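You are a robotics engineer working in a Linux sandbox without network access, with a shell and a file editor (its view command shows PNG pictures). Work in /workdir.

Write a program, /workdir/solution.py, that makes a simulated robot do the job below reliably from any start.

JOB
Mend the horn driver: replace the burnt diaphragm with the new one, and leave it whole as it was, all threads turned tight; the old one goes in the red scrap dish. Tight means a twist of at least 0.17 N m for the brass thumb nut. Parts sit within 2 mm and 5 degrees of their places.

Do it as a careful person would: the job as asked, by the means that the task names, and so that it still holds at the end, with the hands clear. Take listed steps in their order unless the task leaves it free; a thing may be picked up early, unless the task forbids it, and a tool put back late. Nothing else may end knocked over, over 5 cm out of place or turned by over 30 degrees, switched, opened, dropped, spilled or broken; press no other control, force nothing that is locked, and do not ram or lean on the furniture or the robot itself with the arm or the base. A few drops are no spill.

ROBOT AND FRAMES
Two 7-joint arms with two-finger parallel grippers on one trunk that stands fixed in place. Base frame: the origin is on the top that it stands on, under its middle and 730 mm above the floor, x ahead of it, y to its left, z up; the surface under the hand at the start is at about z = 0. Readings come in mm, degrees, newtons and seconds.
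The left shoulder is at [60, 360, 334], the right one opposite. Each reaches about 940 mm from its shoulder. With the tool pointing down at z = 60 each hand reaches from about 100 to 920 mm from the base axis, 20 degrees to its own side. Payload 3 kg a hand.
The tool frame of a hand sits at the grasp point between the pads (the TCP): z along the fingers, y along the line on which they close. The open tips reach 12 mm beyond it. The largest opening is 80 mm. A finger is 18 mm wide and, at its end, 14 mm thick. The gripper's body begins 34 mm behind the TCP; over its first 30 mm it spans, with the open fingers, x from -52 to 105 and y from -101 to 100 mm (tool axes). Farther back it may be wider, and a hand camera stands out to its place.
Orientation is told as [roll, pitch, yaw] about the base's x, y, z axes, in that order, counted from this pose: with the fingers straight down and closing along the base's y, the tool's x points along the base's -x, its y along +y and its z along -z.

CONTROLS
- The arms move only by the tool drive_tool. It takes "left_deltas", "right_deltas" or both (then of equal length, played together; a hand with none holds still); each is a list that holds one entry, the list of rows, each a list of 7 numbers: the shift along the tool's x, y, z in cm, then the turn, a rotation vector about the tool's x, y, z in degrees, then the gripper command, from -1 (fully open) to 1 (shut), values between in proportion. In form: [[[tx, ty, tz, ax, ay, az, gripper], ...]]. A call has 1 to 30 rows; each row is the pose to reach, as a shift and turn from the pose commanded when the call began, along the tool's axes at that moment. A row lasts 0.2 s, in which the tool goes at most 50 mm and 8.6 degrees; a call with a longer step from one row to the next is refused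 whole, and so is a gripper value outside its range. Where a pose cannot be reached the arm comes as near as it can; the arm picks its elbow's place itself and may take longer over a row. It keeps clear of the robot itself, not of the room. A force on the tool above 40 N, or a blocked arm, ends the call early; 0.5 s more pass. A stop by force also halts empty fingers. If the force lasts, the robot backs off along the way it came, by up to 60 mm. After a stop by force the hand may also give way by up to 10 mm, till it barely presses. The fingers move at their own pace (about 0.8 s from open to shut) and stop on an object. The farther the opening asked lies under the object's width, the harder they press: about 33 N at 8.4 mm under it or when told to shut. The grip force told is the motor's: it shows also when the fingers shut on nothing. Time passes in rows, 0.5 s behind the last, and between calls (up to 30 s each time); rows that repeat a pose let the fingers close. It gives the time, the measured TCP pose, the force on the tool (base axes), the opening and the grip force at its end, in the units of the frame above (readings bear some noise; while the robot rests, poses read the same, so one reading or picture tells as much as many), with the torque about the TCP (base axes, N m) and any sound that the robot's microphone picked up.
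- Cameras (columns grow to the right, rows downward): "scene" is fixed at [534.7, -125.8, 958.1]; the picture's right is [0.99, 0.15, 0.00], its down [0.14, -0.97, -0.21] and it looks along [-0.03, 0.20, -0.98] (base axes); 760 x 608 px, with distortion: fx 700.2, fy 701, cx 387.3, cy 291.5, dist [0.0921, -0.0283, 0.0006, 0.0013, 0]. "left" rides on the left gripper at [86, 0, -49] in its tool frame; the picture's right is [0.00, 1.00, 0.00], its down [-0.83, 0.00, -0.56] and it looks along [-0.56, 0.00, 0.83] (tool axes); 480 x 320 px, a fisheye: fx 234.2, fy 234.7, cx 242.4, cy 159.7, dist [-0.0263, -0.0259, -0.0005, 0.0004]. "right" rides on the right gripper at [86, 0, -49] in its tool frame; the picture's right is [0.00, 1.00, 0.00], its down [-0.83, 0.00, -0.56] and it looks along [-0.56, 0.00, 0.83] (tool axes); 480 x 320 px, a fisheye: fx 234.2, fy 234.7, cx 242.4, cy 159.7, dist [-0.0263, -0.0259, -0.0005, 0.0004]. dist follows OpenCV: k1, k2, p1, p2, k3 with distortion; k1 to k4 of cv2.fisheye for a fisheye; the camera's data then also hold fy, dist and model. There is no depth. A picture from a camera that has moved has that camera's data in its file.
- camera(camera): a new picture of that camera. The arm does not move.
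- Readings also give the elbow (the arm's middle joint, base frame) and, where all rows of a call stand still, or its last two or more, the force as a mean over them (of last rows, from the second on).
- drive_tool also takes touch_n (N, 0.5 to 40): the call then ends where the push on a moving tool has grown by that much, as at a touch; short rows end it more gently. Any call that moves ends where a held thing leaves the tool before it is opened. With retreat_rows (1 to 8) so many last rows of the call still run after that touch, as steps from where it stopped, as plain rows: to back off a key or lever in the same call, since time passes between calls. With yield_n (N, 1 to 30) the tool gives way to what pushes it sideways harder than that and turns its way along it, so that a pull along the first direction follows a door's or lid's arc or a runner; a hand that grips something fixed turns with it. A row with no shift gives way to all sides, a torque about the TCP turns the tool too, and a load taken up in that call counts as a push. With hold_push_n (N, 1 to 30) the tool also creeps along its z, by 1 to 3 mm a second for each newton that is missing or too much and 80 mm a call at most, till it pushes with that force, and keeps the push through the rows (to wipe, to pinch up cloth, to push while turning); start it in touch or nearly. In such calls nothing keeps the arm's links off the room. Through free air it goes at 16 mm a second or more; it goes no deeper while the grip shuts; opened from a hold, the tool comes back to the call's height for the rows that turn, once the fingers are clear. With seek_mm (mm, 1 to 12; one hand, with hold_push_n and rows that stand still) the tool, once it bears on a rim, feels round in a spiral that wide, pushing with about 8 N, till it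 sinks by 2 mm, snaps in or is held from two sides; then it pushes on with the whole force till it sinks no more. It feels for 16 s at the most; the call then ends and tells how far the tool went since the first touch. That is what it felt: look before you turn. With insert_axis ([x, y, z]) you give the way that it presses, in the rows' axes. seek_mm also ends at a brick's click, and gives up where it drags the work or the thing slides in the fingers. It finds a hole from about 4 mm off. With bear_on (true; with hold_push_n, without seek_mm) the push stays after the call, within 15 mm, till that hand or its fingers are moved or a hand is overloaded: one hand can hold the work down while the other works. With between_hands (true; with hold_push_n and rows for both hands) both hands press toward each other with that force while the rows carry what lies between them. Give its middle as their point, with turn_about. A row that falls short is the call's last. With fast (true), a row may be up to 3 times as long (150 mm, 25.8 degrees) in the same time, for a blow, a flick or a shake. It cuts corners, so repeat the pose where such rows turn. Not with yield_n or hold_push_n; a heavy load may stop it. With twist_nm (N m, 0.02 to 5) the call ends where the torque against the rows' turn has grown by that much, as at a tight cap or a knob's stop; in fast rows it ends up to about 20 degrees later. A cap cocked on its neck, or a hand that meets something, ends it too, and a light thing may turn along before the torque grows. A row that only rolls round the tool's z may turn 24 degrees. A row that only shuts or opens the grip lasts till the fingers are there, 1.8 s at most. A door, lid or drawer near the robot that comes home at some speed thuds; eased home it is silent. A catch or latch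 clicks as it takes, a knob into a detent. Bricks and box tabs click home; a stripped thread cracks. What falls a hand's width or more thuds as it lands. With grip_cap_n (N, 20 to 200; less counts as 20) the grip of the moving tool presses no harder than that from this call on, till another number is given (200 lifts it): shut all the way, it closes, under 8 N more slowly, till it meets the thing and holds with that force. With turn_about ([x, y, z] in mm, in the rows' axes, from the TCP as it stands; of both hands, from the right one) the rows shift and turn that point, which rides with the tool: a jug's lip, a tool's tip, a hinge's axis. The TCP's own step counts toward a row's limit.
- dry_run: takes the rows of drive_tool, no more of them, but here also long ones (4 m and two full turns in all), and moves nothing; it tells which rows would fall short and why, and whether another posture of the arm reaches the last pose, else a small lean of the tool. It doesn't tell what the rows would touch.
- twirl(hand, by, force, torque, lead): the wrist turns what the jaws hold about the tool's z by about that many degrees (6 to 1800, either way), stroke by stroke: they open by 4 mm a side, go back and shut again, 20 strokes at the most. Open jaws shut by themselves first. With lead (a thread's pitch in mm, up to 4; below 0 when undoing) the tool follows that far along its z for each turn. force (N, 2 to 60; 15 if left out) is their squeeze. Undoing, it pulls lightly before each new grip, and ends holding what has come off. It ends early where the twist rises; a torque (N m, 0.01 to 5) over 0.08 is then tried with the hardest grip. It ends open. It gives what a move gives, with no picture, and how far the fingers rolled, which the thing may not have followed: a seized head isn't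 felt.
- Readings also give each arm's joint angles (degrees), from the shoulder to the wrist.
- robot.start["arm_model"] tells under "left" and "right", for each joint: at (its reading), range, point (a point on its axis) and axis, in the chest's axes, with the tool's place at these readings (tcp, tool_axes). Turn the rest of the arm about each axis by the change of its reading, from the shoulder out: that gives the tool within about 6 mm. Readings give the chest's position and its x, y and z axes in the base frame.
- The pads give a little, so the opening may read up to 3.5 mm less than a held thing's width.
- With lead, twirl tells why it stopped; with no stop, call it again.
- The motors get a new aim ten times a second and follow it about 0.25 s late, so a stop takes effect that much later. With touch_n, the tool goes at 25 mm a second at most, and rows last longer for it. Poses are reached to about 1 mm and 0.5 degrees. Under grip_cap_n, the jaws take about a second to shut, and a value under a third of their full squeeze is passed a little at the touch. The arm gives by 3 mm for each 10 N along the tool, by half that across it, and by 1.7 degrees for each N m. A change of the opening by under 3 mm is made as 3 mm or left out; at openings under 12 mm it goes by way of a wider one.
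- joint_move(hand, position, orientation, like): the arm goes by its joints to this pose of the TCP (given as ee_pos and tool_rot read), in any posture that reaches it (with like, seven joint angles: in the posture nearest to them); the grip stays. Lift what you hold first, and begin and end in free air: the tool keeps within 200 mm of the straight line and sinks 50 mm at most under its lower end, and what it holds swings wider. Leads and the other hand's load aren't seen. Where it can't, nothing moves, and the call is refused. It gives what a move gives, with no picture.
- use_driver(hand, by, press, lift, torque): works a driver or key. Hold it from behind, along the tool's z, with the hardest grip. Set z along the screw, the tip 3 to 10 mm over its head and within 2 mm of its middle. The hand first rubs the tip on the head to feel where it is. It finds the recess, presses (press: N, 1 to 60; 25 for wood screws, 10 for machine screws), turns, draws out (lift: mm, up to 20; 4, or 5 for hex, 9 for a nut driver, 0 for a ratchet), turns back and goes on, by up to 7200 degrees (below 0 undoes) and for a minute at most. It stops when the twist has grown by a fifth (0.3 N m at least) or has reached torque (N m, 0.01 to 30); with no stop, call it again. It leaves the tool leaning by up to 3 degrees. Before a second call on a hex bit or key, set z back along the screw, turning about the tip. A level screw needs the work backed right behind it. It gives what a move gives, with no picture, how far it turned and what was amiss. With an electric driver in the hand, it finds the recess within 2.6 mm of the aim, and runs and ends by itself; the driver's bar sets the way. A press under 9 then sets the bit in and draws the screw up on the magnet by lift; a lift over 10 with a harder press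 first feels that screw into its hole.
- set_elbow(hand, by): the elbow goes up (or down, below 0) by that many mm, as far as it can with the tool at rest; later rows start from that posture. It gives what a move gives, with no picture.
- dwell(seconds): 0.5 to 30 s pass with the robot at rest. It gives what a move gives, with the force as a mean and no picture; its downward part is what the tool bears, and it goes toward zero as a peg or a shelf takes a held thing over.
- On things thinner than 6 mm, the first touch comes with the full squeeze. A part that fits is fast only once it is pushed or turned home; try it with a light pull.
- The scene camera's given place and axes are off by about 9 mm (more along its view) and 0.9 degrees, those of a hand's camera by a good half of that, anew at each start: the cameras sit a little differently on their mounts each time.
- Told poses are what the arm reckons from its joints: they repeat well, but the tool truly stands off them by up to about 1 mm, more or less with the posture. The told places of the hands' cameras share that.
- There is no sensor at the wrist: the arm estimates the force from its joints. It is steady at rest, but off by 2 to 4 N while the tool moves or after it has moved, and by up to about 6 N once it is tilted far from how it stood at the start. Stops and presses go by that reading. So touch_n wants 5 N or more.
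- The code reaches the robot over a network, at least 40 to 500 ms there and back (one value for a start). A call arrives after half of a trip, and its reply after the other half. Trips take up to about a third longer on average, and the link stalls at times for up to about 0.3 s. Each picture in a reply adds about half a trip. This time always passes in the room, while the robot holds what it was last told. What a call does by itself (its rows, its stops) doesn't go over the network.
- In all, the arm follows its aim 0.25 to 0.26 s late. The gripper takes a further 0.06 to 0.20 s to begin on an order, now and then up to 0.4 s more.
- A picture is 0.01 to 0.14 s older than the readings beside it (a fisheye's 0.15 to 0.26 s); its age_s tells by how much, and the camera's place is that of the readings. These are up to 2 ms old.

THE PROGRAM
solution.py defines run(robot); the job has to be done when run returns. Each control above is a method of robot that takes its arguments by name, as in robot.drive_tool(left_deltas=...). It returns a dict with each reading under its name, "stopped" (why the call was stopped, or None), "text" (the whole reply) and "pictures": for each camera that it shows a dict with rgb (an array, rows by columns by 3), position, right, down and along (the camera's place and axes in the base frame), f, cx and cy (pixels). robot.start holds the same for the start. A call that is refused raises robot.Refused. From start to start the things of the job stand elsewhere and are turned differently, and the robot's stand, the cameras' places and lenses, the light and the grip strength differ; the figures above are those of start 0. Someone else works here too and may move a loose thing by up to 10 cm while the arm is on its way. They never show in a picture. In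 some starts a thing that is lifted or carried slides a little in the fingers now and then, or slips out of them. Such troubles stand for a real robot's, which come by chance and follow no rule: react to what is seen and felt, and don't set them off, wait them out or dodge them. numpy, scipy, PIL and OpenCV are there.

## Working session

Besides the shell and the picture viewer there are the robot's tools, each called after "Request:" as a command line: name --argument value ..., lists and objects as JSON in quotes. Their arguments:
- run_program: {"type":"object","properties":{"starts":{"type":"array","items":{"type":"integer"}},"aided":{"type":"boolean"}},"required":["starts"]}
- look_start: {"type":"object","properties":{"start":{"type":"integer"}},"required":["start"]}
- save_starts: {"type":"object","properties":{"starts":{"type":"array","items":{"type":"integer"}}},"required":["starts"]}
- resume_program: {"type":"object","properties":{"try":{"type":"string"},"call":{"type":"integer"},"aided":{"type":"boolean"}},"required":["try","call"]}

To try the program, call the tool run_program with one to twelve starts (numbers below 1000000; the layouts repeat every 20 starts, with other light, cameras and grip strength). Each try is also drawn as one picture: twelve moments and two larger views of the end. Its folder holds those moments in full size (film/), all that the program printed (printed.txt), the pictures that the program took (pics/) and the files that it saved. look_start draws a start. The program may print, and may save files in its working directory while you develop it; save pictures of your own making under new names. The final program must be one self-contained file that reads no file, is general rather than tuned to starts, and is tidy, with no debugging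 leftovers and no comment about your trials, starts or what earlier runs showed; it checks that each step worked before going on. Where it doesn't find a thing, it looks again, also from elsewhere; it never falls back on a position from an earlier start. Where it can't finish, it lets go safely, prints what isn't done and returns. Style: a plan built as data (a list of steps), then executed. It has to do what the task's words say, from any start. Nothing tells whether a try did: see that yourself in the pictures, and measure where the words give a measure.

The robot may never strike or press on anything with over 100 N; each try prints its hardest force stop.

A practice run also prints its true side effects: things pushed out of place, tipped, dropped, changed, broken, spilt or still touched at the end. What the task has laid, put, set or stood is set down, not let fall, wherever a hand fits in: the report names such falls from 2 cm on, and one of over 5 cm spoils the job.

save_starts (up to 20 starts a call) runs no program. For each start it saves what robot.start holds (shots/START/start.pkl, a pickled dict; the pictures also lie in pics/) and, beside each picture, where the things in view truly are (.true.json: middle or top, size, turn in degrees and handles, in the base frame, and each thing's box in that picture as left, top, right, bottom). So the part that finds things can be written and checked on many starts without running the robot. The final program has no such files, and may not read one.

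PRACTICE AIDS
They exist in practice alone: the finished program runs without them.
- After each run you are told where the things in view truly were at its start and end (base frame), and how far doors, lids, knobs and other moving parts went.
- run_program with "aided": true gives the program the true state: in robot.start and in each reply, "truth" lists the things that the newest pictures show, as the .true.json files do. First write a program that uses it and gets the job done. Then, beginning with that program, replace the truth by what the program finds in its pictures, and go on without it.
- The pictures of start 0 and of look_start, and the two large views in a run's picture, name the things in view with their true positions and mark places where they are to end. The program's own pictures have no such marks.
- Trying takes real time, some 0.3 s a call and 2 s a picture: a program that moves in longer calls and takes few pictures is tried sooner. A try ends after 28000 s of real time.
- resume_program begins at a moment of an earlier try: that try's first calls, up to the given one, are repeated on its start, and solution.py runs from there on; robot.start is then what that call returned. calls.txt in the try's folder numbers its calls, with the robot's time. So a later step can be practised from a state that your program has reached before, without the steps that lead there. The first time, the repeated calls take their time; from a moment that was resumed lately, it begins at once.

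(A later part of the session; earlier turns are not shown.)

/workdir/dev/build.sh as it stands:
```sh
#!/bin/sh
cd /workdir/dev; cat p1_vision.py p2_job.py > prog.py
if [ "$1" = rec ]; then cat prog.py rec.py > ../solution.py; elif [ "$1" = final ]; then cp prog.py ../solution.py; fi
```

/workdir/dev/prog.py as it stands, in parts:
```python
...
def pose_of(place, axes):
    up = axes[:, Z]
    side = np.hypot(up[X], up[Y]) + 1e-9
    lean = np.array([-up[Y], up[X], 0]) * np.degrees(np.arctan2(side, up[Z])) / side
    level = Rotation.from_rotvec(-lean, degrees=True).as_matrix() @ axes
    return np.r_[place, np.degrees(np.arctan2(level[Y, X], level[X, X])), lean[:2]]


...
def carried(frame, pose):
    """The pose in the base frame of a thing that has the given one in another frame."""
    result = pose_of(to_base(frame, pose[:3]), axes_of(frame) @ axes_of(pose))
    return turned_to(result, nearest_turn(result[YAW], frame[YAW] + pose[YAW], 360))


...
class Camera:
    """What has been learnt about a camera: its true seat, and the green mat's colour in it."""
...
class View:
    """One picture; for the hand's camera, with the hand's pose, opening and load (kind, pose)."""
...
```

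```bash
cd /workdir/dev; sed -n 450,870p p2_job.py
```

```text
                                 for hand, handicap in self.grasps(part)))
        hand = self.roomiest(hands, opening, part, handicaps)
        part.tried += (hand,)
        grasp = seen_from(part.pose, hand)
        self.arm.asked_opening = opening
        self.travel(shifted(hand, z=28))
        view = self.snap()
        if support([view], self.shape_at(part, part.pose), part.pose, 3.0) < SEEN:
            raise Trouble(f"the {part.name} is no longer where it was")
        part.pose = self.refit(part, [*views, view], part.pose)
        yaw, hand = hand[YAW], carried(part.pose, grasp)
        hand[YAW] = nearest_turn(hand[YAW], yaw, 360)
        self.move(shifted(hand, z=6), step=4, touch_n=8)
        self.move(hand, step=1.5, touch_n=6)
        if np.linalg.norm((self.arm.pose - hand)[:3]) > 3.5:
            raise Trouble(f"the fingers met something on the way to the {part.name}")
        self.arm.settle(hand)

    def note_hold(self, part):
        """The jaws have centred and squared the part along their line; the rest is as seen.

        A part that is pitched more than the hand can make up for is noted as pitched just that
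        much: set down on its edge in that way, it topples flat.
        """
        kind, seen = part.kind, seen_from(self.arm.pose, part.pose)
        lean = np.clip(seen[LEAN_Y] if seen[LEAN_Y] < 80 else -90, -max(PITCHES), -min(PITCHES))
        rest = np.radians(seen[LEAN_Y] - lean)
        middle = to_base(seen, (0, 0, kind.middle)) * (1, 0, 1)
        yaw = nearest_turn(seen[YAW], 0, 180) if kind.shape.period else 0.0
        depth = kind.middle * abs(np.cos(rest)) + kind.radius * abs(np.sin(rest))
        self.held, self.hold = part, shifted(np.r_[middle, yaw, 0, lean], z=-depth)
        self.askew, part.tried = tilt_of(seen) > FLAT, ()

    def take(self, part, views):
        kind = part.kind
        self.reach_for(part, views)
        self.arm.jaws(0, grip_cap_n=LIGHT_GRIP)
        if not self.arm.holds(kind):
            raise Trouble(f"the fingers did not get hold of the {part.name}")
        self.note_hold(part)
        hand = self.arm.aim
        clear = 8 + (kind.entry_z - kind.seat_z if apart(hand, self.driver) < 60 else 0)
        if not self.move(hand + (0, 0, clear, 0, 0, 0), step=3, touch_n=15):
            self.move(hand, step=2, touch_n=10)
            self.held = None
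            raise Trouble(f"the {part.name} is stuck")
        self.rise()

    def take_squarely(self, part, views):
        """Take the part straight and the right way up, setting it down in between if need be."""
        for _ in range(4):
            propped = tilt_of(part.pose) > FLAT or part.pose[Z] > self.driver[Z] + DISH_FLOOR + 2
            self.take(part, views)
            if self.askew or (part.fallen and propped):
                self.lay_aside()
            elif part.upturned:
                self.turn_over()
            else:
                return
            views = self.find(part)
        raise Trouble(f"the {part.name} cannot be taken the right way up")

    def hand_for(self, pose):
        """The hand's pose that puts the held part at the pose."""
        axes = axes_of(pose) @ axes_of(self.hold).T
        hand = pose_of(pose[:3] - axes @ self.hold[:3], axes)
        return turned_to(hand, nearest_turn(hand[YAW], pose[YAW], 360))

    def placings(self, pose, spacing):
        """The hand's poses that put the held part there, turned by multiples of the spacing."""
        yaws = usable_yaws(pose, pose[YAW], spacing)
        return [self.hand_for(turned_to(pose, yaw)) for yaw in yaws]

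    def measure_slide(self):
        """See how far the held part has slid down between the fingers, and allow for it."""
        view, kind = self.snap(), self.held.kind
        view.load = None
        pinch = min(1.0, view.opening / (2 * kind.radius)) if kind.squash else 1.0
        holds = [self.hold - (0, 0, slide, 0, 0, 0) for slide in np.arange(0, 10, 0.5)]
        shares = [support([view], kind.shape, carried(view.hand, hold), 1.0, pinch)
                  for hold in holds]
        best = int(np.argmax(shares))
        if shares[best] > max(shares[:4]) + 0.15:
            self.hold = holds[best]

    def release(self, pose):
        """Draw the fingers off the part, and feel that it has not stayed on one of them."""
        part, self.held, hand = self.held, None, self.arm.aim
        part.pose, part.fallen, width = pose, False, 2 * part.kind.radius
        self.arm.jaws(width + 12)
        if self.clinging:
            self.move(pitched(hand - (0, 0, 4, 0, 0, 0), 12), step=1, touch_n=25)
        self.move(shifted(hand, z=24), step=8)
        self.arm.jaws(width - 12, grip_cap_n=LIGHT_GRIP)
        self.clinging = self.arm.holds(part.kind)
        if self.clinging:
            self.held = part
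            raise Trouble(f"the {part.name} clings to a finger")
        self.rise()

    def set_down(self, hand):
        """Lower the held part till it bears, about where the hand has that pose, and let go."""
        self.travel(hand + (0, 0, 17, 0, 0, 0))
        if self.move(hand - (0, 0, 20, 0, 0, 0), step=1, touch_n=6):
            raise Trouble(f"there is nothing under the {self.held.name}")
        early = self.arm.pose[Z] - hand[Z]
        if early > 8:
            self.hold[Z] -= early
            raise Trouble(f"the {self.held.name} has slid down or bears on something")
        self.release(carried(hand, self.hold))

    def bare_places(self, places):
        """Those of the places that a look shows to be bare, each with the hand's pose there."""
        kind = self.held.kind
        for x, y in places:
            spot = shifted(self.driver, x, y)
            ground, level = ("wood", BOARD_TOP) if over_board(self.driver, spot[:3]) else ("mat", 0)
            spot[Z] += level
            if all(apart(spot, other.pose) > kind.radius + other.kind.radius + 14
                   for other in self.lying()):
                hands = self.placings(spot, kind.shape.period or 30)
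                hand = self.roomiest(hands, 2 * kind.radius + 12)
                view = self.look_before(hand)
                if all(is_bare(view, shifted(spot, x, y), ground, radius + 8)
                       for x, y, radius, _, _ in kind.solids):
                    yield spot, hand
        raise Trouble(f"there is no bare place for the {self.held.name}")

    def lay_aside(self):
        """Set the held part on a bare place of the board, or else of the mat."""
        places = filter(None, (self.held.aside, *SPARE_PLACES))
        self.set_down(next(self.bare_places(places))[1])

    def turn_over(self):
        """Pass the held part to the left hand, which takes its other side and sets it down."""
        part, left, kind = self.held, self.left, self.held.kind
        spot, _ = next(self.bare_places(SPARE_PLACES))
        meeting = turned_to(shifted(self.driver, *MEETING_PLACE), 0)
        cross, opening = -45 if kind.shape.period else -90, 2 * kind.radius + 16
        self.travel(meeting)
        try:
            self.arm.swing(meeting + (0, 0, 0, -45, 90, 0))
            self.check_held()
            grasp = np.array([0, 0, kind.boss + kind.height - kind.grip_z, cross, 180, 0])
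            hand = carried(carried(self.arm.pose, self.hold), grasp)
            near = shifted(hand, z=150)
            left.asked_opening = opening
            left.move(upright(near, LEFT_REST[Z], 0))
            left.swing(near)
            left.move(shifted(hand, z=35))
            left.move(hand, step=3, touch_n=12)
            left.jaws(0, grip_cap_n=LIGHT_GRIP)
            if not left.holds(kind):
                raise Trouble(f"the left hand did not get hold of the {part.name}")
            self.held, part.pose = None, spot
            self.arm.jaws(opening)
            self.move(shifted(self.arm.aim, z=150), step=15)
            self.arm.swing(upright(RIGHT_REST, RIGHT_REST[Z], 0))
            hand = shifted(turned_to(spot, spot[YAW] + cross), z=kind.grip_z)
            left.swing(raised(hand, meeting[Z] - 70))
            left.move(shifted(hand, z=40))
            left.move(shifted(hand, z=14), step=5, touch_n=10)
            left.move(shifted(hand, z=-10), step=1, touch_n=6)
        finally:
            left.jaws(opening)
            left.move(shifted(left.aim, z=40), step=8)
            self.rest_left()

    def rest_left(self):
        self.left.move(raised(self.left.aim, LEFT_REST[Z]))
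        self.left.move(upright(LEFT_REST, LEFT_REST[Z], 0))

    # ------------------------------------------------------------ the steps

    def survey(self):
        """Move the left arm aside, find the driver, and calibrate the hand's camera on it."""
        self.rest_left()
        self.arm.jaws(80)
        self.move(upright(self.arm.aim, max(self.arm.aim[Z], SURVEY_Z), self.arm.aim[YAW]))
        scene = View(self.robot.camera(camera="scene")["pictures"]["scene"], self.scene_camera)
        ahead = [upright((x, y), 0, 0) for x, y in ((450, 0), (450, -250), (450, 200), (650, -100))]
        for place in spots([scene], MAGNET, ahead[0], 400, [0]) + ahead:
            view = self.look(upright(place, SURVEY_Z, heading_to(place)))
            pose = self.driver_in(view, place, 220)
            if pose is not None:
                break
        else:
            raise Trouble("the driver was not found")
        views = [self.look(pitched(shifted(upright(pose, z, heading_to(pose) + yaw), x=30), pitch))
                 for yaw, z, pitch in CALIBRATION_VIEWS]
        fits = [(view, self.driver_in(view, pose, 50)) for view in views]
        fits = [(view, own) for view, own in fits if own is not None]
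        if len(fits) < 3:
            raise Trouble("the driver could not be made out from enough sides")
        self.driver = calibrate(*zip(*fits))
        if support([view for view, _ in fits], WHOLE_DRIVER, self.driver) < SEEN:
            self.camera.mount = np.zeros(6)
            raise Trouble("the pictures of the driver do not agree")
        self.driver[YAW] = nearest_turn(self.driver[YAW], heading_to(self.driver), 180)
        self.tall = tall_things(views, self.driver)
        for part in self.parts.values():
            if not part.shiny:
                part.pose = shifted(self.driver, x=part.seat_x,
                                    z=COVER_TOP if part.kind is NUT else part.kind.seat_z)

    def driver_in(self, view, place, radius):
        """The whole driver as one picture shows it near the place, or None."""
        for spot in spots([view], MAGNET, place, radius, [place[Z]]) + [place]:
            pose = fit_turn([view], WHOLE_DRIVER, spot, 25, 15)
            if support([view], WHOLE_DRIVER, pose) > SEEN and abs(pose[Z]) < 30:
                return pose
        return None

    def unscrew(self, nut):
        """Turn the nut off its thread and lift it."""
        views = self.find(nut)
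        if not self.is_seated(nut):
            return
        self.reach_for(nut, views)
        start, sweep = heading_to(nut.pose) + WRIST_TURNS[0], np.ptp(WRIST_TURNS)
        top = self.seat_of(nut)[Z] + NUT.grip_z
        needed = int(np.ceil(360 * THREAD_TURNS / sweep))
        for count in range(1, needed + 5):
            rise = np.clip(top - self.arm.aim[Z], 0, THREAD_PITCH * sweep / 360)
            self.arm.stroke(start, sweep, rise, HARD_GRIP if count == 1 else LIGHT_GRIP)
            if not self.arm.holds(NUT):
                raise Trouble(f"the fingers lost the {nut.name}")
            if count >= needed:
                hand = self.arm.aim
                if self.arm.move(shifted(hand, z=6), step=1, touch_n=8):
                    self.held, self.hold = nut, upright((0, 0), -NUT.grip_z, 0)
                    self.move(shifted(hand, z=16), step=3)
                    return
                self.arm.move(hand)
        raise Trouble(f"the {nut.name} does not come off")

    def park(self, part):
        """Lay the part on the board."""
        if self.held is not part:
            self.take(part, self.find(part))
        self.lay_aside()

    def scrap(self, part):
        """Lay the part in the scrap dish."""
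        self.find_dish()
        if self.held is not part:
            views = self.find(part)
            if self.in_dish(part.pose) and not part.fallen:
                return
            self.take(part, views)
        middle = shifted(self.dish, z=DISH_FLOOR)
        middle[YAW] = nearest_turn(middle[YAW], self.driver[YAW], 180)
        hand = self.roomiest(self.placings(middle, 30), 2 * part.kind.radius + 12)
        if coloured([self.look_before(hand)], middle, "dish", 0, 0, 36) < 0.7:
            raise Trouble("the scrap dish is no longer where it was")
        self.set_down(hand)
        self.find(part)
        if not self.in_dish(part.pose):
            raise Trouble(f"the {part.name} is not in the dish")

    def seat(self, part):
        """Put the part in its place in the driver."""
        if self.held is not None:
            self.lay_aside()
        if self.jolted and part.beneath:
            if part.fallen:
                self.park(part)
            self.centre(self.parts[part.beneath])
        views = self.find(part)
        if self.is_seated(part) and not part.fallen:
            return
        self.take_squarely(part, views)
        self.find_driver()
        self.measure_slide()
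        seat = self.seat_of(part)
        hand = self.placings(seat, 180)[0]
        above = hand + (0, 0, part.kind.entry_z - part.kind.seat_z + 4, 0, 0, 0)
        self.travel(above + (0, 0, 8, 0, 0, 0))
        if self.move(above, step=1.5, touch_n=6):
            self.arm.settle(above)
            self.move(hand - (0, 0, 4, 0, 0, 0), step=1.2, touch_n=6)
        if self.arm.pose[Z] > hand[Z] + 1.5:
            self.arm.seek()
            self.check_held()
        if self.arm.pose[Z] > hand[Z] + 2.5:
            raise Trouble(f"the {part.name} does not go into its place")
        self.release(seat)
        self.find(part)
        if not self.is_seated(part):
            raise Trouble(f"the {part.name} does not sit in its place")

    def centre(self, part):
        """Nudge a part that has play into the middle of its seat, by two pinches crosswise."""
        self.seat(part)
        seat, width = self.seat_of(part), 2 * part.kind.radius
        if apart(part.pose, seat) > 1.0:
            for yaw in usable_yaws(seat, seat[YAW] + 45, 90)[:2]:
                hand = shifted(turned_to(seat, yaw), z=part.kind.grip_z + 1.5)
                self.arm.asked_opening = width + 12
                self.travel(hand)
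                self.arm.settle(hand)
                self.arm.jaws(width - 3, grip_cap_n=LIGHT_GRIP)
                self.arm.jaws(width + 12)
            self.find(part)
        if not self.is_seated(part) or apart(part.pose, self.seat_of(part)) > 1.5:
            raise Trouble(f"the {part.name} lies off the middle")
        self.jolted = False

    def tighten(self, nut):
        """Run the nut down its thread, then turn it with a hard grip till it bears the twist."""
        views = self.find(nut)
        if not self.is_seated(nut):
            self.seat(nut)
            views = self.find(nut)
        self.reach_for(nut, views)
        start, sweep = heading_to(nut.pose) + WRIST_TURNS[1], np.ptp(WRIST_TURNS)
        bottom = self.driver[Z] + COVER_TOP + NUT.grip_z
        needed = int(np.ceil(360 * THREAD_TURNS / sweep))
        for count in range(1, needed + 4):
            sink = np.clip(self.arm.aim[Z] - bottom, 0, THREAD_PITCH * sweep / 360)
            self.arm.stroke(start, -sweep, -sink, LIGHT_GRIP)
            if not self.arm.holds(NUT):
                raise Trouble(f"the fingers lost the {nut.name}")
            if count >= needed and self.bears_twist():
                break
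        else:
            raise Trouble(f"the {nut.name} does not get tight")
        nut.pose[Z] = self.driver[Z] + COVER_TOP
        self.find(nut)
        if not self.is_seated(nut) or nut.pose[Z] > self.driver[Z] + COVER_TOP + 2:
            raise Trouble(f"the {nut.name} is not down on the cover")

    def bears_twist(self):
        """Turn the nut hard, then twice measure the twist that falls away as the jaws open."""
        start = heading_to(self.arm.aim) + 30
        self.arm.stroke(start, -45, 0.0, HARD_GRIP, pace=4)
        twists = []
        for count in range(10):
            self.arm.stroke(start - 7 * count, -12, 0.0, HARD_GRIP, pace=3)
            loaded = self.arm.read("torque")[Z]
            self.arm.jaws(2 * NUT.radius + 10)
            twists.append(loaded - self.arm.read("torque")[Z])
            if sum(twist > TIGHT_TWIST for twist in twists) == 2:
                return True
        return False

    def inspect(self, scrap):
        """See that the driver is whole and the scrap still in its dish, and lift the hand clear."""
        self.scrap(scrap)
        if support(self.find_driver(), WHOLE_DRIVER, self.driver) < SEEN:
            raise Trouble("the driver does not look whole")
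        self.travel(upright(self.driver, SURVEY_Z, self.driver[YAW]))

    def recover(self):
        """After trouble: open the fingers unless they carry something, and go up."""
        self.arm.aim = self.arm.pose
        if self.held is None:
            self.arm.jaws(max(self.arm.asked_opening, self.arm.read("opening") + 12))
        self.rise()

    def let_go(self):
        """Leave the hand empty and clear of things."""
        try:
            self.recover()
            if self.held is not None:
                self.lay_aside()
        except (Trouble, self.robot.Refused):
            if self.held is not None:
                self.arm.move(upright(self.arm.aim, 10, self.arm.aim[YAW]), step=2, touch_n=6)
                self.arm.jaws(80)
                self.arm.move(raised(self.arm.aim, CARRY_Z), step=15)


PLAN = (
    (Job.survey,),
    (Job.unscrew, "near nut"), (Job.park, "near nut"),
    (Job.unscrew, "far nut"), (Job.park, "far nut"),
    (Job.park, "cover"),
    (Job.park, "felt pad"),
    (Job.scrap, "burnt diaphragm"),
    (Job.seat, "new diaphragm"),
    (Job.seat, "felt pad"), (Job.centre, "felt pad"),
    (Job.seat, "cover"),
    (Job.seat, "near nut"), (Job.tighten, "near nut"),
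    (Job.seat, "far nut"), (Job.tighten, "far nut"),
    (Job.inspect, "burnt diaphragm"),
)
TRIES = 8


def described(step):
    return " ".join((step[0].__name__, *step[1:]))


def carry_out(job, step):
    """Do one step, trying again after trouble; tell whether it got done."""
    action, *names = step
    for attempt in range(TRIES):
        try:
            if attempt:
                job.recover()
            action(job, *(job.parts[name] for name in names))
            return True
        except (Trouble, job.robot.Refused) as trouble:
            print(f"{described(step)}: {trouble}")
    return False


def run(robot):
    job = Job(robot)
    for number, step in enumerate(PLAN):
        if not carry_out(job, step):
            job.let_go()
            print("Not done:", ", ".join(described(rest) for rest in PLAN[number:]))
            return
    print("The horn driver is mended.")
```

```bash
cd /workdir/dev; for f in t43.py t10.py t38.py mock.py mkexp.py rec.py stress.py x4.py; do echo "#### $f"; cat $f; done
```

```text
#### t43.py
import t10,t38,pk,re,time,numpy as np,prog as G,sys
np.set_printoptions(precision=1,suppress=True,linewidth=170)
def find(run,k,name,dropped=True,show=6):
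    S,V=t10.views(run) if run not in C else C[run]; C[run]=(S,V)
    j=t38.job_at(S,V,k+1); j.slant=0; part=j.parts[name]; part.dropped=dropped
    for n,p in j.parts.items(): p.seat_x={'near nut':-39,'far nut':39}.get(n,0); p.shiny={'new':True,'bur':False}.get(n[:3])
    vs=[V[k],V[k+1]]; place=G.shifted(G.upright(vs[1].hand,9,vs[1].hand[3]),x=-30)
    j.likely_places=lambda s,l:[place]; j.views_of=lambda p,h:vs
    t0=time.time()
    try: j.find(part)
    except G.Trouble as e: print(run,k,e); return
    print(run,k,name,part.pose,'tilt',round(G.tilt_of(part.pose)),'upturned',part.upturned,'t',round(time.time()-t0))
    op=min(2*part.kind.radius+16,80); R=[]
    things=j.obstacles(part.pose,part)
    for hand,h in j.grasps(part):
        c=np.array([G.crowding(hand,op,p) for p in things]); R.append(((c**2).sum()+(G.cramp(hand)/6)**2+(G.backbend(hand)/6)**2+h,h,hand,c))
    for cost,h,hand,c in sorted(R,key=lambda r:r[0])[:show]:
        print('   %.0f h%.0f'%(cost,h),hand,'seen',G.seen_from(hand,part.pose)[4:],'bb %.0f cr %.0f'%(G.backbend(hand),G.cramp(hand)),c)
C={}
if __name__=='__main__':
    find('018_start31',53,'felt pad'); find('018_start30',44,'felt pad',show=3)
    find('018_start22',77,'near nut',show=3); find('018_start22',85,'near nut',show=1); find('018_start24',67,'near nut',show=3); find('018_start24',75,'near nut',show=1); find('018_start26',31,'cover');find('018_start26',24,'cover')
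    find('013_start57',42,'felt pad',False)
#### t10.py
import pk,cv2,numpy as np,sys
import prog as G
def views(run):
    S=pk.load(run); cam=G.Camera(); out={}
    for s in S:
        if s['cam']!='right': continue
        r=s['read']; cam.mount=s['mount'] if s['mount'] is not None else np.zeros(6)
        hand=G.pose_of(r['right_ee_pos'],G.Rotation.from_euler('xyz',r['right_tool_rot'],degrees=True).as_matrix())
        kinds={'near nut':G.NUT,'far nut':G.NUT,'cover':G.COVER,'felt pad':G.PAD,'burnt diaphragm':G.DIAPHRAGM,'new diaphragm':G.DIAPHRAGM}
        load=None if s['held'] is None else (kinds[s['held'][0]],G.carried(hand,s['held'][1]))
        out[s['k']]=G.View(s['pic'],cam,hand,r['right_opening'],load)
    return S,out
if __name__=='__main__':
    for n in range(20,32):
        S,V=views('008_start%d'%n); res=[]
        for s in S:
            if 'lay_aside' in s['tag'] and s['k']<23:
                v=V[s['k']]; spot=G.upright(v.hand,9,45); pts=G.to_base(spot,G.disc(36,0))[None]; t=G.sample(v.tones,v.project(pts))[v.sees(pts)]
                res.append((s['k'],s['held'][0][:3],round(float(G.coloured([v],spot,'wood',0,0,36)),2),round(v.sees(pts).mean(),2),np.median(t,0).round(2).tolist()))
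        print(n,[r for i,r in enumerate(res) if i<2 or r[1]=='cov'])
    pk.show('008_start24',[18,20,21,22,23,25])
#### t38.py
import t10,numpy as np,prog as G,pk
np.set_printoptions(precision=1,suppress=True,linewidth=170)
def job_at(S,V,k):
    s=S[k]; j=G.Job.__new__(G.Job); j.driver=s['driver']; j.dish=None; j.held=None
    K={'near nut':G.NUT,'far nut':G.NUT,'cover':G.COVER,'felt pad':G.PAD,'burnt diaphragm':G.DIAPHRAGM,'new diaphragm':G.DIAPHRAGM}
    j.parts={n:G.Part(n,K[n],pose=p) for n,p in s['parts'].items()}
    j.tall=G.tall_things([V[i] for i in range(2,7)],j.driver); return j
if __name__=='__main__':
  S,V=t10.views('013_start57'); j=job_at(S,V,43); part=j.parts['felt pad']; kind=part.kind
  print({n:p.pose for n,p in j.parts.items()})
  R=[]
  for pitch in (0,20,-20):
    for yaw in G.usable_yaws(part.pose,45,15):
        hand=G.pitched(G.shifted(G.turned_to(part.pose,yaw),z=kind.grip_z+abs(pitch)/10),pitch)
        c=[G.crowding(hand,56,p) for p in j.obstacles(hand,part)]
        R.append((sum(x*x for x in c)+(G.cramp(hand)/6)**2+abs(pitch),pitch,yaw,G.tilt_of(hand),np.array(c)))
  for r in sorted(R,key=lambda r:r[0])[:10]: print(round(r[0]),r[1],round(r[2]),round(r[3]),r[4])
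  print([s['k'] for s in S if 'lay_aside' in s['tag']])
#### mock.py
"""Crude stand-in for the robot: checks program logic only."""
import numpy as np, cv2, sys, time, pickle
from scipy.spatial.transform import Rotation as Rot
DOWN=np.diag([-1.,1.,-1.])
def Rz(a): return Rot.from_euler('z',a,degrees=True).as_matrix()
WOOD=np.array([.3,.52,4.9])
def col(r,y,l):
    t=WOOD+[r,y,l]; c=np.exp([t[0],0,-t[1]]); return np.clip(c/c.mean()*np.exp(t[2])-5,0,255)
C=dict(wood=col(0,0,0),mat=col(-.35,-.2,-.37),brass=col(.14,.57,-.7),black=col(-.15,-.35,-1.15),base=col(-.15,-.35,-1.4),plate=col(-.14,-.26,-.25),felt=col(-.13,-.24,0),ring=col(.6,.14,-.45),
       burnt=col(.13,-.14,-1.8),dome=col(-.09,-.25,-.2),dish=col(.74,-.23,-.45),rim=col(.7,-.23,-.7),hole=col(0,0,-2.3),steel=col(-.14,-.26,0.1),paper=col(-.13,-.25,-.1),finger=col(-.15,-.35,-1.8),stand=col(.14,-.05,-.5))
def cyl(x,y,r,z0,z1,c): return ('c',x,y,r,z0,z1,C[c])
def box(x0,x1,y0,y1,z0,z1,c): return ('b',np.array([x0,y0,z0]),np.array([x1,y1,z1]),C[c])
class Body:
    def __init__(s,name,prims,p,R,r=0,h=0): s.name,s.prims,s.p,s.R,s.r,s.h=name,prims,np.array(p,float),R,r,h; s.turns=None
def hit(prim,o,d):
    with np.errstate(all='ignore'):
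        if prim[0]=='b':
            t0=(prim[1]-o)/d; t1=(prim[2]-o)/d; lo=np.minimum(t0,t1); a=lo.max(1); b=np.maximum(t0,t1).min(1); top=lo.argmax(1)==2
        else:
            _,x,y,r,z0,z1,_=prim; q=o[:2]-[x,y]; A=(d[:,:2]**2).sum(1); B=d[:,:2]@q; D=np.sqrt(B*B-A*(q@q-r*r))
            za,zb=(z0-o[2])/d[:,2],(z1-o[2])/d[:,2]; zl=np.minimum(za,zb); s0=(-B-D)/A
            a=np.maximum(s0,zl); b=np.minimum((-B+D)/A,np.maximum(za,zb)); top=zl>s0
        return np.where((a<b)&(a>0),a,np.inf),top
class Mock:
    class Refused(Exception): pass
    def __init__(s,seed=0,new=(563,27,9,0),dish=(575,158,45),events=()):
        s.rng=np.random.default_rng(seed); s.events=list(events); s.clock=0; s.calls=0; s.pics=0
        D=np.array([417,7,0.]); R=Rz(45); s.D,s.DR=D,R
        s.fixed=[Body('table',[box(-900,900,-230,900,-30,0,'mat')],D,R),
          Body('board',[box(-275,275,-115,105,0,9,'wood'),cyl(125,-50,19,9,16,'stand')],D,R),
          Body('driver',[box(-52,52,-52,52,9,17,'base'),cyl(0,0,48.1,17,50,'base'),cyl(0,0,48.1,50,54.8,'plate'),cyl(0,0,13.6,50,54.9,'hole')]+[cyl(x,y,2.75,17,17.5,'steel') for x in(-44,44) for y in(-44,44)]+[cyl(x,0,2.3,55,92,'steel') for x in(-39,39)],D,R),
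          Body('leaflet',[box(-200,200,0,3,0,300,'paper')],D+R@[60,180,0],R@Rot.from_euler('x',-28,degrees=True).as_matrix())]
        s.dish=Body('dish',[box(-47,47,-65,65,9,13,'dish'),box(-47.5,-42,-65,65,9,31,'rim'),box(42,47.5,-65,65,9,31,'rim'),box(-47,47,-65,-60,9,31,'rim'),box(-47,47,60,65,9,31,'rim')],[dish[0],dish[1],0],Rz(dish[2]))
        nut=[cyl(0,0,12.15,3,14,'brass'),cyl(0,0,7,0,3,'brass'),cyl(0,0,3.15,-.05,14.05,'hole')]
        dia=lambda c:[cyl(0,0,21.8,6,17,'ring'),cyl(0,0,13,0,6,'stand'),cyl(0,0,15.4,7,17.05,c)]
        s.parts={b.name:b for b in [Body('n0',nut,D+R@[-39,0,79],R,12.2,14),Body('n1',nut,D+R@[39,0,79],R,12.2,14),
          Body('cover',[cyl(0,0,26.8,0,24,'black'),box(-39,39,-8,8,0,24,'black')]+[cyl(x,0,8.85,0,24,'black') for x in(-39,39)]+[cyl(x,0,3.2,-.05,24.05,'hole') for x in(-39,39)],D+[0,0,55],R,26.8,24),
          Body('pad',[cyl(0,0,20.1,3.5,12,'felt'),cyl(0,0,15,0,4,'felt')],D+[0,0,63],R,20.1,12),Body('burnt',dia('burnt'),D+[0,0,49],R,22,17),
          Body('new',dia('dome'),new[:3],Rot.from_rotvec(R[:,0]*new[3],degrees=True).as_matrix(),22,17)]}
        for n in('n0','n1'): s.parts[n].turns=6.02
        s.p={'right':np.array([520,-200,310.]),'left':np.array([540,240,320.])}; s.R={k:DOWN.copy() for k in s.p}; s.open={k:80. for k in s.p}
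        s.held=None; s.force=0; s.tz=0; s.carry=0
        s.mount=s.rng.normal(0,1,6)*[2,1.5,7,.4,.4,.3]
        u,v=np.meshgrid(np.arange(480),np.arange(320)); x,y=(u-242.4)/234.2,(v-159.7)/234.7; r=np.hypot(x,y)+1e-9; s.k=[-0.0263,-0.0259,-0.0005,0.0004]
        th=np.linspace(0,1.45,500); a=np.interp(r,th*np.polyval(s.k[::-1]+[1],th**2),th); s.rays=np.stack([np.sin(a)*x/r,np.sin(a)*y/r,np.cos(a)],-1)
        s.start=s.reply(None)
    def reply(s,stopped):
        o=dict(stopped=stopped,clock=round(s.clock,1),text='',pictures={})
        for k in s.p:
            o.update({k+'_ee_pos':(s.p[k]+s.rng.normal(0,.1,3)).round(1).tolist(),k+'_tool_rot':Rot.from_matrix(s.R[k]@DOWN).as_euler('xyz',degrees=True).round(1).tolist(),k+'_opening':round(s.open[k],1),
                      k+'_finger_force':s.force,k+'_torque':[0,0,s.tz],k+'_wrist_force':[0,0,0],k+'_joint angles':[0]*7})
        return o
    def camera(s,camera):
        s.pics+=1
        if camera=='scene':
            A=Rot.from_matrix(np.array([[0.99,0.15,0],[0.14,-0.97,-0.21],[-0.03,0.2,-0.98]]).T).as_matrix(); e=np.array([534.7,-125.8,958.1]); u,v=np.meshgrid(np.arange(760),np.arange(608))
            rays=np.stack([(u-380)/700,(v-300)/700,1+0*u],-1); pic=dict(f=700,fy=700,cx=380,cy=300,dist=[0]*5,model='radial'); te,tA=e+5,A; fingers=[]
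        else:
            R=s.R['right']; A=R@Rot.from_matrix(np.array([[0,1,0],[-.83,0,-.56],[-.56,0,.83]]).T).as_matrix(); e=s.p['right']+R@[86,0,-49]; rays=s.rays
            pic=dict(f=234.2,fy=234.7,cx=242.4,cy=159.7,dist=s.k,model='fisheye'); te,tA=e+A@s.mount[:3],A@Rot.from_rotvec(s.mount[3:],degrees=True).as_matrix()
            w=s.open['right']/2; fingers=[Body('f',[box(-9,9,w,w+14,-40,8.9,'finger'),box(-9,9,-w-14,-w,-40,8.9,'finger')],s.p['right'],R)]
        d=rays.reshape(-1,3)@tA.T; d/=np.linalg.norm(d,axis=1)[:,None]; best=np.full(len(d),np.inf); im=np.tile(col(.35,.1,-.3),(len(d),1))
        for b in s.fixed+[s.dish]+list(s.parts.values())+fingers:
            rad=110 if b.name in('driver','dish','f') else 60 if b.r else 1e5; c=b.p-te; n=np.linalg.norm(c)
            idx=np.flatnonzero(d@c/n>np.sqrt(1-rad**2/n**2)) if n>rad else np.arange(len(d))
            o=(te-b.p)@b.R; dl=d[idx]@b.R
            for prim in b.prims:
                t,top=hit(prim,o,dl); m=t<best[idx]; best[idx[m]]=t[m]; im[idx[m]]=prim[-1]*np.where(top[m],1,.8)[:,None]
        im=cv2.GaussianBlur(im.reshape(rays.shape).astype(np.float32),(0,0),.8)+s.rng.normal(0,1.5,rays.shape)
        pic.update(rgb=np.clip(im,0,255).astype(np.uint8),position=e,right=A[:,0],down=A[:,1],along=A[:,2])
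        return dict(stopped=None,pictures={camera:pic},text='')
    def floor(s,b,seek=False):
        q=(b.p-s.D)@s.DR; tol=4 if seek else 1.2
        if b.name[0]=='n' and b.name!='new':
            for x in(-39,39):
                e=np.hypot(q[0]-x,q[1])
                if e<tol: return 85,s.D+s.DR@[x,0,0]
                if e<12: return 92,None
        elif np.hypot(*q[:2])<30:
            z,entry=dict(cover=(55,92),pad=(63,66),new=(49,55),burnt=(49,55))[b.name]
            return (z,s.D) if np.hypot(*q[:2])<tol else (entry,None)
        if (np.abs(((b.p-s.dish.p)@s.dish.R)[:2])<[40,58]).all(): return 13,None
        return (9 if abs(q[0])<275 and abs(q[1]+5)<110 else 0),None
    def drive_tool(s,left_deltas=None,right_deltas=None,**kw):
        k='left' if left_deltas else 'right'; rows=np.array((left_deltas or right_deltas)[0],float); s.calls+=1
        assert 1<=len(rows)<=30 and np.abs(rows[:,6]).max()<=1
        p0,R0=s.p[k].copy(),s.R[k].copy(); prev=np.zeros(7); stopped=None
        for row in rows:
            st=np.abs(row-prev); roll=st[3:5].max()<1e-3 and st[:2].max()<1e-3
            if np.linalg.norm(st[:3])>5 or np.linalg.norm(st[3:6])>(24 if roll else 8.6): raise s.Refused('step %s'%st)
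            prev=row
        s.clock+=.7
        for row in rows:
            s.clock+=.2; p=p0+R0@row[:3]*10; R=R0@Rot.from_rotvec(row[3:6],degrees=True).as_matrix(); want=40*(1-row[6]); b=s.held
            dy=Rot.from_matrix(R@s.R[k].T).as_rotvec(degrees=True)[2]; moved=np.linalg.norm(p-s.p[k])
            if k=='left': s.p[k],s.R[k],s.open[k]=p,R,want; continue
            if b is not None and b.turns is not None:
                if p[2]>s.p[k][2]+.5 and 'touch_n' in kw: stopped='touch'; break
                b.turns=min(6.06,b.turns-dy/360); b.p[2]=85-min(6,b.turns); s.tz=.35 if b.turns>6.05 and dy<0 else s.tz
                if b.turns<0: b.turns=None; s.rel=(R.T@(b.p-p),R.T@b.R)
            elif b is not None:
                old=b.p.copy(); b.p=p+R@s.rel[0]; b.R=R@s.rel[1]; z,c=s.floor(b,'seek_mm' in kw)
                if 'seek_mm' in kw and c is not None: p=p+np.r_[c[:2],z]-b.p; b.p=np.r_[c[:2],z]; s.p[k]=p; stopped='sank'; break
                if b.p[2]<z-.3 and b.p[2]<old[2]-1e-3:
                    if 'touch_n' not in kw: print('   !! crash',b.name)
                    p=p+[0,0,z-b.p[2]]; b.p[2]=z; s.p[k],s.R[k]=p,R; stopped='touch'; break
                if c is not None and abs(b.p[2]-z)<1 and z==85 and dy<-1: b.turns=0.
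                s.carry+=moved
            s.p[k],s.R[k]=p,R
            for e in s.events[:]:
                if e(s): s.events.remove(e)
            if b is not None and s.held is None: s.open[k]=want; stopped='left the tool'; break
            if b is not None and want>2*b.r:
                s.held=None; s.tz=0; s.force=0
                if b.turns is None:
                    z,c=s.floor(b)
                    if b.p[2]-z>3: print('   !! fell',b.name,b.p[2]-z)
                    b.p[2]=z
                    if c is not None: b.p[:2]=c[:2]; b.turns=0. if z==85 else None
            if s.held is None:
                s.open[k]=want; s.force=20 if want<1 else 0
                for c in sorted(s.parts.values(),key=lambda c:-c.p[2]-c.h):
                    q=R.T@(c.p+c.R@[0,0,c.h]-p)
                    if np.hypot(*q[:2])<6 and -11<q[2]<12 and want<2*c.r:
                        s.held=c; s.open[k]=2*c.r-.3 if c.name!='pad' else max(want,27); s.force=20; s.carry=0
                        if c.turns is None: c.p=c.p-R[:,1]*q[1]
                        s.rel=(R.T@(c.p-p),R.T@c.R); break
        return s.reply(stopped)
    def joint_move(s,hand,position,orientation,like):
        s.p[hand]=np.array(position); s.R[hand]=Rot.from_euler('xyz',orientation,degrees=True).as_matrix()@DOWN; return s.reply(None)
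    def report(s):
        print('clock %.0f calls %d pics %d'%(s.clock,s.calls,s.pics),{n:(((b.p-s.D)@s.DR).round(1).tolist(),b.turns) for n,b in s.parts.items()})
def drop(name,after,to,skip=0):
    st=dict(n=skip,last=None)
    def e(s):
        b=s.held
        if b is not None and b.name==name and b.turns is None and s.carry>after:
            if st['n']: st['n']-=1; s.carry=-1e9; return False
            s.held=None; s.force=0; b.p=b.p+[*to,0]; b.R=Rz(s.rng.uniform(0,360)); b.p[2]=s.floor(b)[0]; print('   EVENT drop',name,((b.p-s.D)@s.DR).round()); return True
    return e
def slide(name,mm,skip=0):
    st=dict(n=skip)
    def e(s):
        if s.held is not None and s.held.name==name and s.held.turns is None and s.carry>60:
            if st['n']: st['n']-=1; s.carry=-1e9; return False
            s.rel=(s.rel[0]+[0,0,mm],s.rel[1]); print('   EVENT slide',name); return True
    return e
def shove(name,by,within,t0=0):
    def e(s):
        b=s.dish if name=='dish' else s.parts[name]
        if s.clock>t0 and s.held is not b and np.linalg.norm(s.p['right']-b.p)<within:
            b.p=b.p+[*by,0]
            if name!='dish': b.R=np.eye(3); b.p[2]=s.floor(b)[0]
            print('   EVENT shove',name,((b.p-s.D)@s.DR).round()); return True
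    return e
if __name__=='__main__':
    import prog
    case=sys.argv[1]
    m={'a':lambda:Mock(0),'b':lambda:Mock(1,new=(633-3,47+3,5.7,31),dish=(492,151,77),events=[slide('new',5),slide('n0',5,1)]),
       'c':lambda:Mock(2,new=(541,60,10,0),events=[drop('n0',200,(10,-30)),drop('cover',200,(0,-20),1),drop('new',120,(20,-70)),shove('pad',(30,-80),70,300),shove('dish',(-60,30),170)]),
 'd':lambda:Mock(3,new=(600,-10,0,0),events=[shove('n0',(-60,-65),90,400),shove('pad',(40,-60),70,300),shove('new',(-70,-50),80,250),shove('cover',(-70,-60),90,350)])}[case]()
    t=time.time(); prog.run(m); m.report(); print('real',time.time()-t)
#### mkexp.py
# mkexp.py RUN K scenario.py : solution.py = program + recorder + state of snap K + scenario(job)
import sys,pk,t10,prog as G,numpy as np
run,k,sc=sys.argv[1],int(sys.argv[2]),sys.argv[3]
S,V=t10.views(run); s=S[k]
tall=G.tall_things([V[i] for i in range(2,7)],s['driver'])
L=lambda p:None if p is None else np.round(p,3).tolist()
src=open('prog.py').read()+open('rec.py').read()+'''
def _restore(robot):
    job=Job(robot); robot.job=job
    job.camera.mount=np.array(%r); job.driver=np.array(%r); job.tall=np.array(%r).reshape(-1,3)
    job.camera.mat=np.array(%r)
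    for n,p in %r.items(): job.parts[n].pose=None if p is None else np.array(p)
    return job
'''%(L(s['mount']),L(s['driver']),np.round(tall).tolist(),L(V[k].camera.mat),{n:L(p) for n,p in s['parts'].items()})+open(sc).read()+'''
def run(robot):
    try: scenario(_restore(_Rec(robot)))
    except Exception: _log(_tb.format_exc()); raise
'''
open('../solution.py','w').write(src); print('call of snap',s['call'])
#### rec.py


# ======== development recorder (not part of the program)
import pickle as _pickle, time as _time, sys as _sys, traceback as _tb
_LOG = open('log.txt', 'w'); _T0 = _time.time()
def _log(*a): print(*a, file=_LOG, flush=True)
def _r(p): return None if p is None else np.round(np.asarray(p, float), 1).tolist()
class _Rec:
    def __init__(s, robot):
        s.r = robot; s.start = robot.start; s.Refused = robot.Refused; s.n = 0; s.k = 0; s.last = robot.start; s.truth = robot.start.get('truth') or []
        if 'right_opening' not in s.start: s.start = s.last = robot.dwell(seconds=0.5)
        s.f = open('snaps.pk', 'wb'); s.job = None
    def who(s):
        f = _sys._getframe(2); names = []
        while f and f.f_code.co_name not in ('carry_out', 'run', '_run0'):
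            if f.f_code.co_name not in ('<genexpr>', '<listcomp>', 'drive', 'call', 'wrapped'): names.append(f.f_code.co_name)
            f = f.f_back
        return '>'.join(names[::-1])
    def drive_tool(s, **kw):
        s.n += 1; h = 'left' if 'left_deltas' in kw else 'right'; w = s.who()
        try: l = s.last = s.r.drive_tool(**kw)
        except s.Refused as e:
            _log(s.n, w, 'REFUSED', e); raise
        rows = kw[h + '_deltas'][0]
        _log(s.n, 't', l['clock'], w, len(rows), {k: v for k, v in kw.items() if 'deltas' not in k} or '', l[h + '_ee_pos'], l[h + '_tool_rot'], 'F', l[h + '_wrist_force'], 'T', l[h + '_torque'], 'op', l[h + '_opening'], l[h + '_finger_force'], 'j', [round(l[h + '_joint angles'][i]) for i in (3, 4, 5, 6)], ('STOP ' + str(l['stopped'])) if l['stopped'] else '', ('SOUND ' + str(l['sound'])) if l.get('sound') else '')
        return l
    def camera(s, **kw):
        s.n += 1; w = s.who(); r = s.r.camera(**kw); s.truth = r.get('truth') or []
        j = s.job
        _pickle.dump(dict(k=s.k, call=s.n, tag=w, cam=kw['camera'], pic=r['pictures'][kw['camera']], truth=r.get('truth'), read={k: v for k, v in s.last.items() if k not in ('pictures', 'truth', 'text')},
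                          mount=None if j is None else j.camera.mount.copy(), driver=None if j is None or j.driver is None else j.driver.copy(),
                          held=None if j is None or j.held is None else (j.held.name, j.hold.copy()), parts=None if j is None else {n: None if p.pose is None else p.pose.copy() for n, p in j.parts.items()}), s.f); s.f.flush()
        _log(s.n, 'PIC', s.k, w); s.k += 1
        return r
    def __getattr__(s, name):
        def call(**kw):
            s.n += 1
            try: l = getattr(s.r, name)(**kw)
            except s.Refused as e:
                _log(s.n, name, 'REFUSED', e); raise
            if name != 'dry_run': s.last = l
            h = kw.get('hand', 'right')
            _log(s.n, 't', l.get('clock'), s.who(), name, h, l.get(h + '_ee_pos'), l.get(h + '_tool_rot'), 'op', l.get(h + '_opening'), 'j', l.get(h + '_joint angles'), l.get('stopped'))
            return l
        return call
_NAMES = {'near nut': 'thumb nut', 'far nut': 'thumb nut', 'cover': 'driver cover', 'felt pad': 'felt pad', 'burnt diaphragm': 'burnt dia', 'new diaphragm': 'new dia'}
def _true(job, name, near):
    c = [t for t in job.robot.truth if name in t['name'] and 'centre' in t]
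    if not c or near is None: return None
    return min(c, key=lambda t: np.linalg.norm(np.array(t['centre'][:2]) - near[:2]))
def _cmp(job, part, pose, tag):
    t = _true(job, _NAMES[part.name], pose)
    mid = to_base(pose, (0, 0, part.kind.height / 2))
    _log('   ', tag, part.name, 'UPTURNED' if part.upturned else '', _r(pose), *(('| err', _r(mid - t['centre']), 'true', t['centre'], 'yaw', t.get('yaw'), 'tilt', t.get('tilt')) if t else ()))
def _wrap(name, after):
    old = getattr(Job, name)
    def wrapped(self, *a, **k):
        self.robot.job = self
        out = old(self, *a, **k)
        try: after(self, *a)
        except Exception: _log(_tb.format_exc())
        return out
    wrapped.__name__ = name
    setattr(Job, name, wrapped)
def _drv(job, *a):
    t = _true(job, 'magnet', job.driver); _log('    DRIVER', _r(job.driver), t and (t['centre'], t.get('yaw')), 'mount', _r(job.camera.mount))
def _dish(job):
    t = _true(job, 'dish', job.dish); _log('    DISH', _r(job.dish), t and (t['centre'], t.get('yaw')))
_find0 = Job.find
def _find(self, part):
    views = _find0(self, part)
    if part.name == 'felt pad' and apart(part.pose, self.driver) < 6: _log('    PADOFF', _r(part.pose[:2] - self.driver[:2])); _drv(self)
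    _cmp(self, part, part.pose, 'FOUND s=%.2f c=%.2f' % (support(views, self.shape_at(part, part.pose), part.pose), coloured(views, part.pose, *part.kind.shape.patches[0][:4])))
    return views
Job.find = _find
_wrap('reach_for', lambda j, p, *a: _cmp(j, p, p.pose, 'REACHED'))
_wrap('measure_slide', lambda j: (_log('    HOLD', _r(j.hold)), _cmp(j, j.held, carried(j.arm.pose, j.hold), 'HELD')))
_wrap('find_driver', _drv); _wrap('find_dish', _dish); _wrap('snap', lambda j: None)
_carry0 = carry_out
def carry_out(job, step):
    job.robot.job = job
    _log('=====', described(step), 'real', round(_time.time() - _T0))
    ok = _carry0(job, step)
    if step[0].__name__ == 'survey' and ok: _drv(job)
    return ok
_print0 = print
def print(*a, **k):
    _print0(*a, **k)
    if 'file' not in k: _print0('!!!!!', *a, file=_LOG, flush=True)
_run0 = run
def run(robot):
    try: _run0(_Rec(robot))
    except Exception: _log(_tb.format_exc()); raise
#### stress.py


# ======== development stress test: lets carried parts fall at random
_move0 = Job.move; _rng = None
def _move(self, pose, **o):
    global _rng
    if _rng is None: _rng = np.random.default_rng(int(abs(self.robot.start['pictures']['scene']['rgb'][::7, ::7].astype(int).sum())) + _SEED)
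    aim = self.arm.aim; d = np.linalg.norm((pose - aim)[:3])
    if self.held is not None and 'touch_n' not in o and d > 35 and max(pose[Z], aim[Z]) < 150 and _rng.random() < _P:
        change = pose - aim
        n = int(max(d / o.get('step', 30), (abs(change[YAW]) + tilt_of(change)) / 8)) + 2
        poses = [*np.linspace(aim, pose, n)[1:], pose][:26]
        k = int(_rng.integers(len(poses)))
        if _rng.random() < 0.5: k = int(np.argmin([apart(p, self.driver) for p in poses]))
        poses = (poses + [poses[-1]] * 3)[:k + 4]
        wide = 2 * self.held.kind.radius + 10
        _log('#### DROP', self.held.name, _r(to_local(self.driver, poses[k][:3])))
        self.arm.drive([(p, self.arm.asked_opening if i < k else wide) for i, p in enumerate(poses)])
        self.arm.jaws(0)
        self.check_held()
    return _move0(self, pose, **o)
Job.move = _move
#### x4.py
def scenario(job):
    arm=job.arm; R=job.robot
    def J(tag): _log('  JJ',tag,_r(arm.pose),arm.read('joint angles'),arm.read('elbow'))
    def jm(pose,like=True):
        a=Rotation.from_matrix(axes_of(pose)).as_euler('xyz',degrees=True).tolist()
        try:
            arm.reply=R.joint_move(hand='right',position=pose[:3].tolist(),orientation=a,**(dict(like=EASY) if like else {})); arm.aim=arm.pose; J('jm ok'); return True
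        except R.Refused as e:
            _log('  REFUSED',_r(pose),like,e); return False
    def elbow(by):
        arm.reply=R.set_elbow(hand='right',by=by); arm.aim=arm.pose; J('elbow %d'%by); _log(arm.reply['text'][:150])
    EASY=[72.3,-18.5,-46.5,135.3,-15.7,58.5,35.6]
    home=upright((380,-43),135,45)
    def trip(g):
        arm.move(raised(g,135)); J('over'); arm.move(g,step=10,touch_n=10); J('down'); arm.move(raised(g,135),step=15); J('up')
    def back():
        arm.move(home); J('home?')
        if abs(arm.read('joint angles')[4])>100:
            arm.aim=arm.pose
            for z in (135,200,260,350):
                for p in ((380,-43),(480,-100)):
                    if jm(upright(p,z,45)): 
                        arm.move(home); return
            jm(upright((480,-100),260,45),False)
    J('start'); arm.asked_opening=56
    g=pose_of(np.array([357.4,-73.2,45]),Rotation.from_euler('xyz',[0,-20,75],degrees=True).as_matrix())
    trip(g); back()
    arm.move(home); elbow(-200); trip(g); back()
    g2=pitched(upright((350,-65),50,45),-33)
    arm.move(home); elbow(-200); trip(g2); back()
    arm.move(home); elbow(300); trip(g2); back()
    r=R.dry_run(right_deltas=[[[0,0,8,0,30,0,0],[0,0,8,0,60,0,0]]]); _log({k:v for k,v in r.items() if k!='pictures'})
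```

```bash
cd /workdir/dev; ./build.sh; cat pk.py; ls -la ../runs/018_start31/ ../runs/018_start24 | head -40
cat > t10.py <<'E'
import pk,cv2,numpy as np,sys
import prog as G
class Lazy(dict):
    def __init__(s,S): s.S={x['k']:x for x in S if x['cam']=='right'}; s.mat={}; s.first=None
    def __missing__(self,k):
        s=self.S[k]; r=s['read']; cam=G.Camera()
        if self.first is None:
            c=G.Camera()
            for i in sorted(self.S)[:6]: G.View(self.S[i]['pic'],c)
            self.first=c.mat
        cam.mat=self.first
        last=[x['mount'] for x in self.S.values() if x['mount'] is not None]
        cam.mount=last[-1] if last else np.zeros(6)
        hand=G.pose_of(r['right_ee_pos'],G.Rotation.from_euler('xyz',r['right_tool_rot'],degrees=True).as_matrix())
        kinds={'near nut':G.NUT,'far nut':G.NUT,'cover':G.COVER,'felt pad':G.PAD,'burnt diaphragm':G.DIAPHRAGM,'new diaphragm':G.DIAPHRAGM}
        load=None if s['held'] is None else (kinds[s['held'][0]],G.carried(hand,s['held'][1]))
        return G.View(s['pic'],cam,hand,r['right_opening'],load)
def views(run):
    S=pk.load(run); return S,Lazy(S)
E
sed -i 's/S,V=t10.views(run) if run not in C else C\[run\]; C\[run\]=(S,V)/S,V=t10.views(run)/' t43.py
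( ulimit -v 3000000; /usr/bin/time -v python -u t43.py 2>&1 | grep -v "^\s\+[A-Z].*: " ; ) | head -80
```

```text
import pickle, numpy as np, cv2
def load(run):
    out=[]
    with open('/workdir/runs/%s/snaps.pk'%run,'rb') as f:
        while True:
            try: out.append(pickle.load(f))
            except EOFError: return out
def bgr(s): return np.ascontiguousarray(s['pic']['rgb'][...,::-1])
def tru(s,names=('diaph','nut','cover','pad')):
    return [(t['name'],t['centre'],t.get('yaw'),t.get('tilt')) for t in s['truth'] or [] if 'centre' in t and any(n in t['name'] for n in names)]
def show(run,ks,cols=3,scale=1.0,out='/workdir/pics/s.png'):
    S=load(run); ims=[]
    for k in ks:
        im=bgr(S[k]).copy(); im=cv2.resize(im,(int(480*scale),int(320*scale)),interpolation=cv2.INTER_CUBIC); cv2.putText(im,'%d t=%s'%(k,S[k]['read'].get('clock')),(5,18),0,.55,(0,255,255),2); ims.append(im)
    while len(ims)%cols: ims.append(ims[0]*0)
    cv2.imwrite(out,np.vstack([np.hstack(ims[i:i+cols]) for i in range(0,len(ims),cols)]))
    return S
if __name__=='__main__':
    import sys
    ks=[int(a) for a in sys.argv[2:]]; S=show(sys.argv[1],ks)
    for k in ks: print(k,S[k]['tag'],tru(S[k]))
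../runs/018_start24:
total 81788
drwxr-xr-x  4 agent agent     4096 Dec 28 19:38 .
drwxr-xr-x 80 agent agent     4096 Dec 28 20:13 ..
-rw-r--r--  1 agent agent    11459 Jan  1  1970 calls.txt
drwxr-xr-x  2 agent agent     4096 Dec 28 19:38 film
-rw-r--r--  1 agent agent  1255646 Jan  1  1970 film.png
-rw-r--r--  1 agent agent    81065 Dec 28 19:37 log.txt
drwxr-xr-x  2 agent agent    20480 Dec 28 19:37 pics
-rw-r--r--  1 agent agent      478 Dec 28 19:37 printed.txt
-rw-r--r--  1 agent agent 82279479 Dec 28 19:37 snaps.pk
-rw-r--r--  1 agent agent    72808 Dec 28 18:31 solution.py

../runs/018_start31/:
total 32824
drwxr-xr-x  4 agent agent     4096 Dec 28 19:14 .
drwxr-xr-x 80 agent agent     4096 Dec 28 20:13 ..
-rw-r--r--  1 agent agent     6647 Jan  1  1970 calls.txt
drwxr-xr-x  2 agent agent     4096 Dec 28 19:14 film
-rw-r--r--  1 agent agent  1365216 Jan  1  1970 film.png
-rw-r--r--  1 agent agent    53586 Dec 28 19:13 log.txt
drwxr-xr-x  2 agent agent     4096 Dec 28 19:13 pics
-rw-r--r--  1 agent agent      688 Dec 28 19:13 printed.txt
-rw-r--r--  1 agent agent 32072687 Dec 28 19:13 snaps.pk
-rw-r--r--  1 agent agent    72808 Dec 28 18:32 solution.py
bash: line 207: /usr/bin/time: No such file or directory
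```

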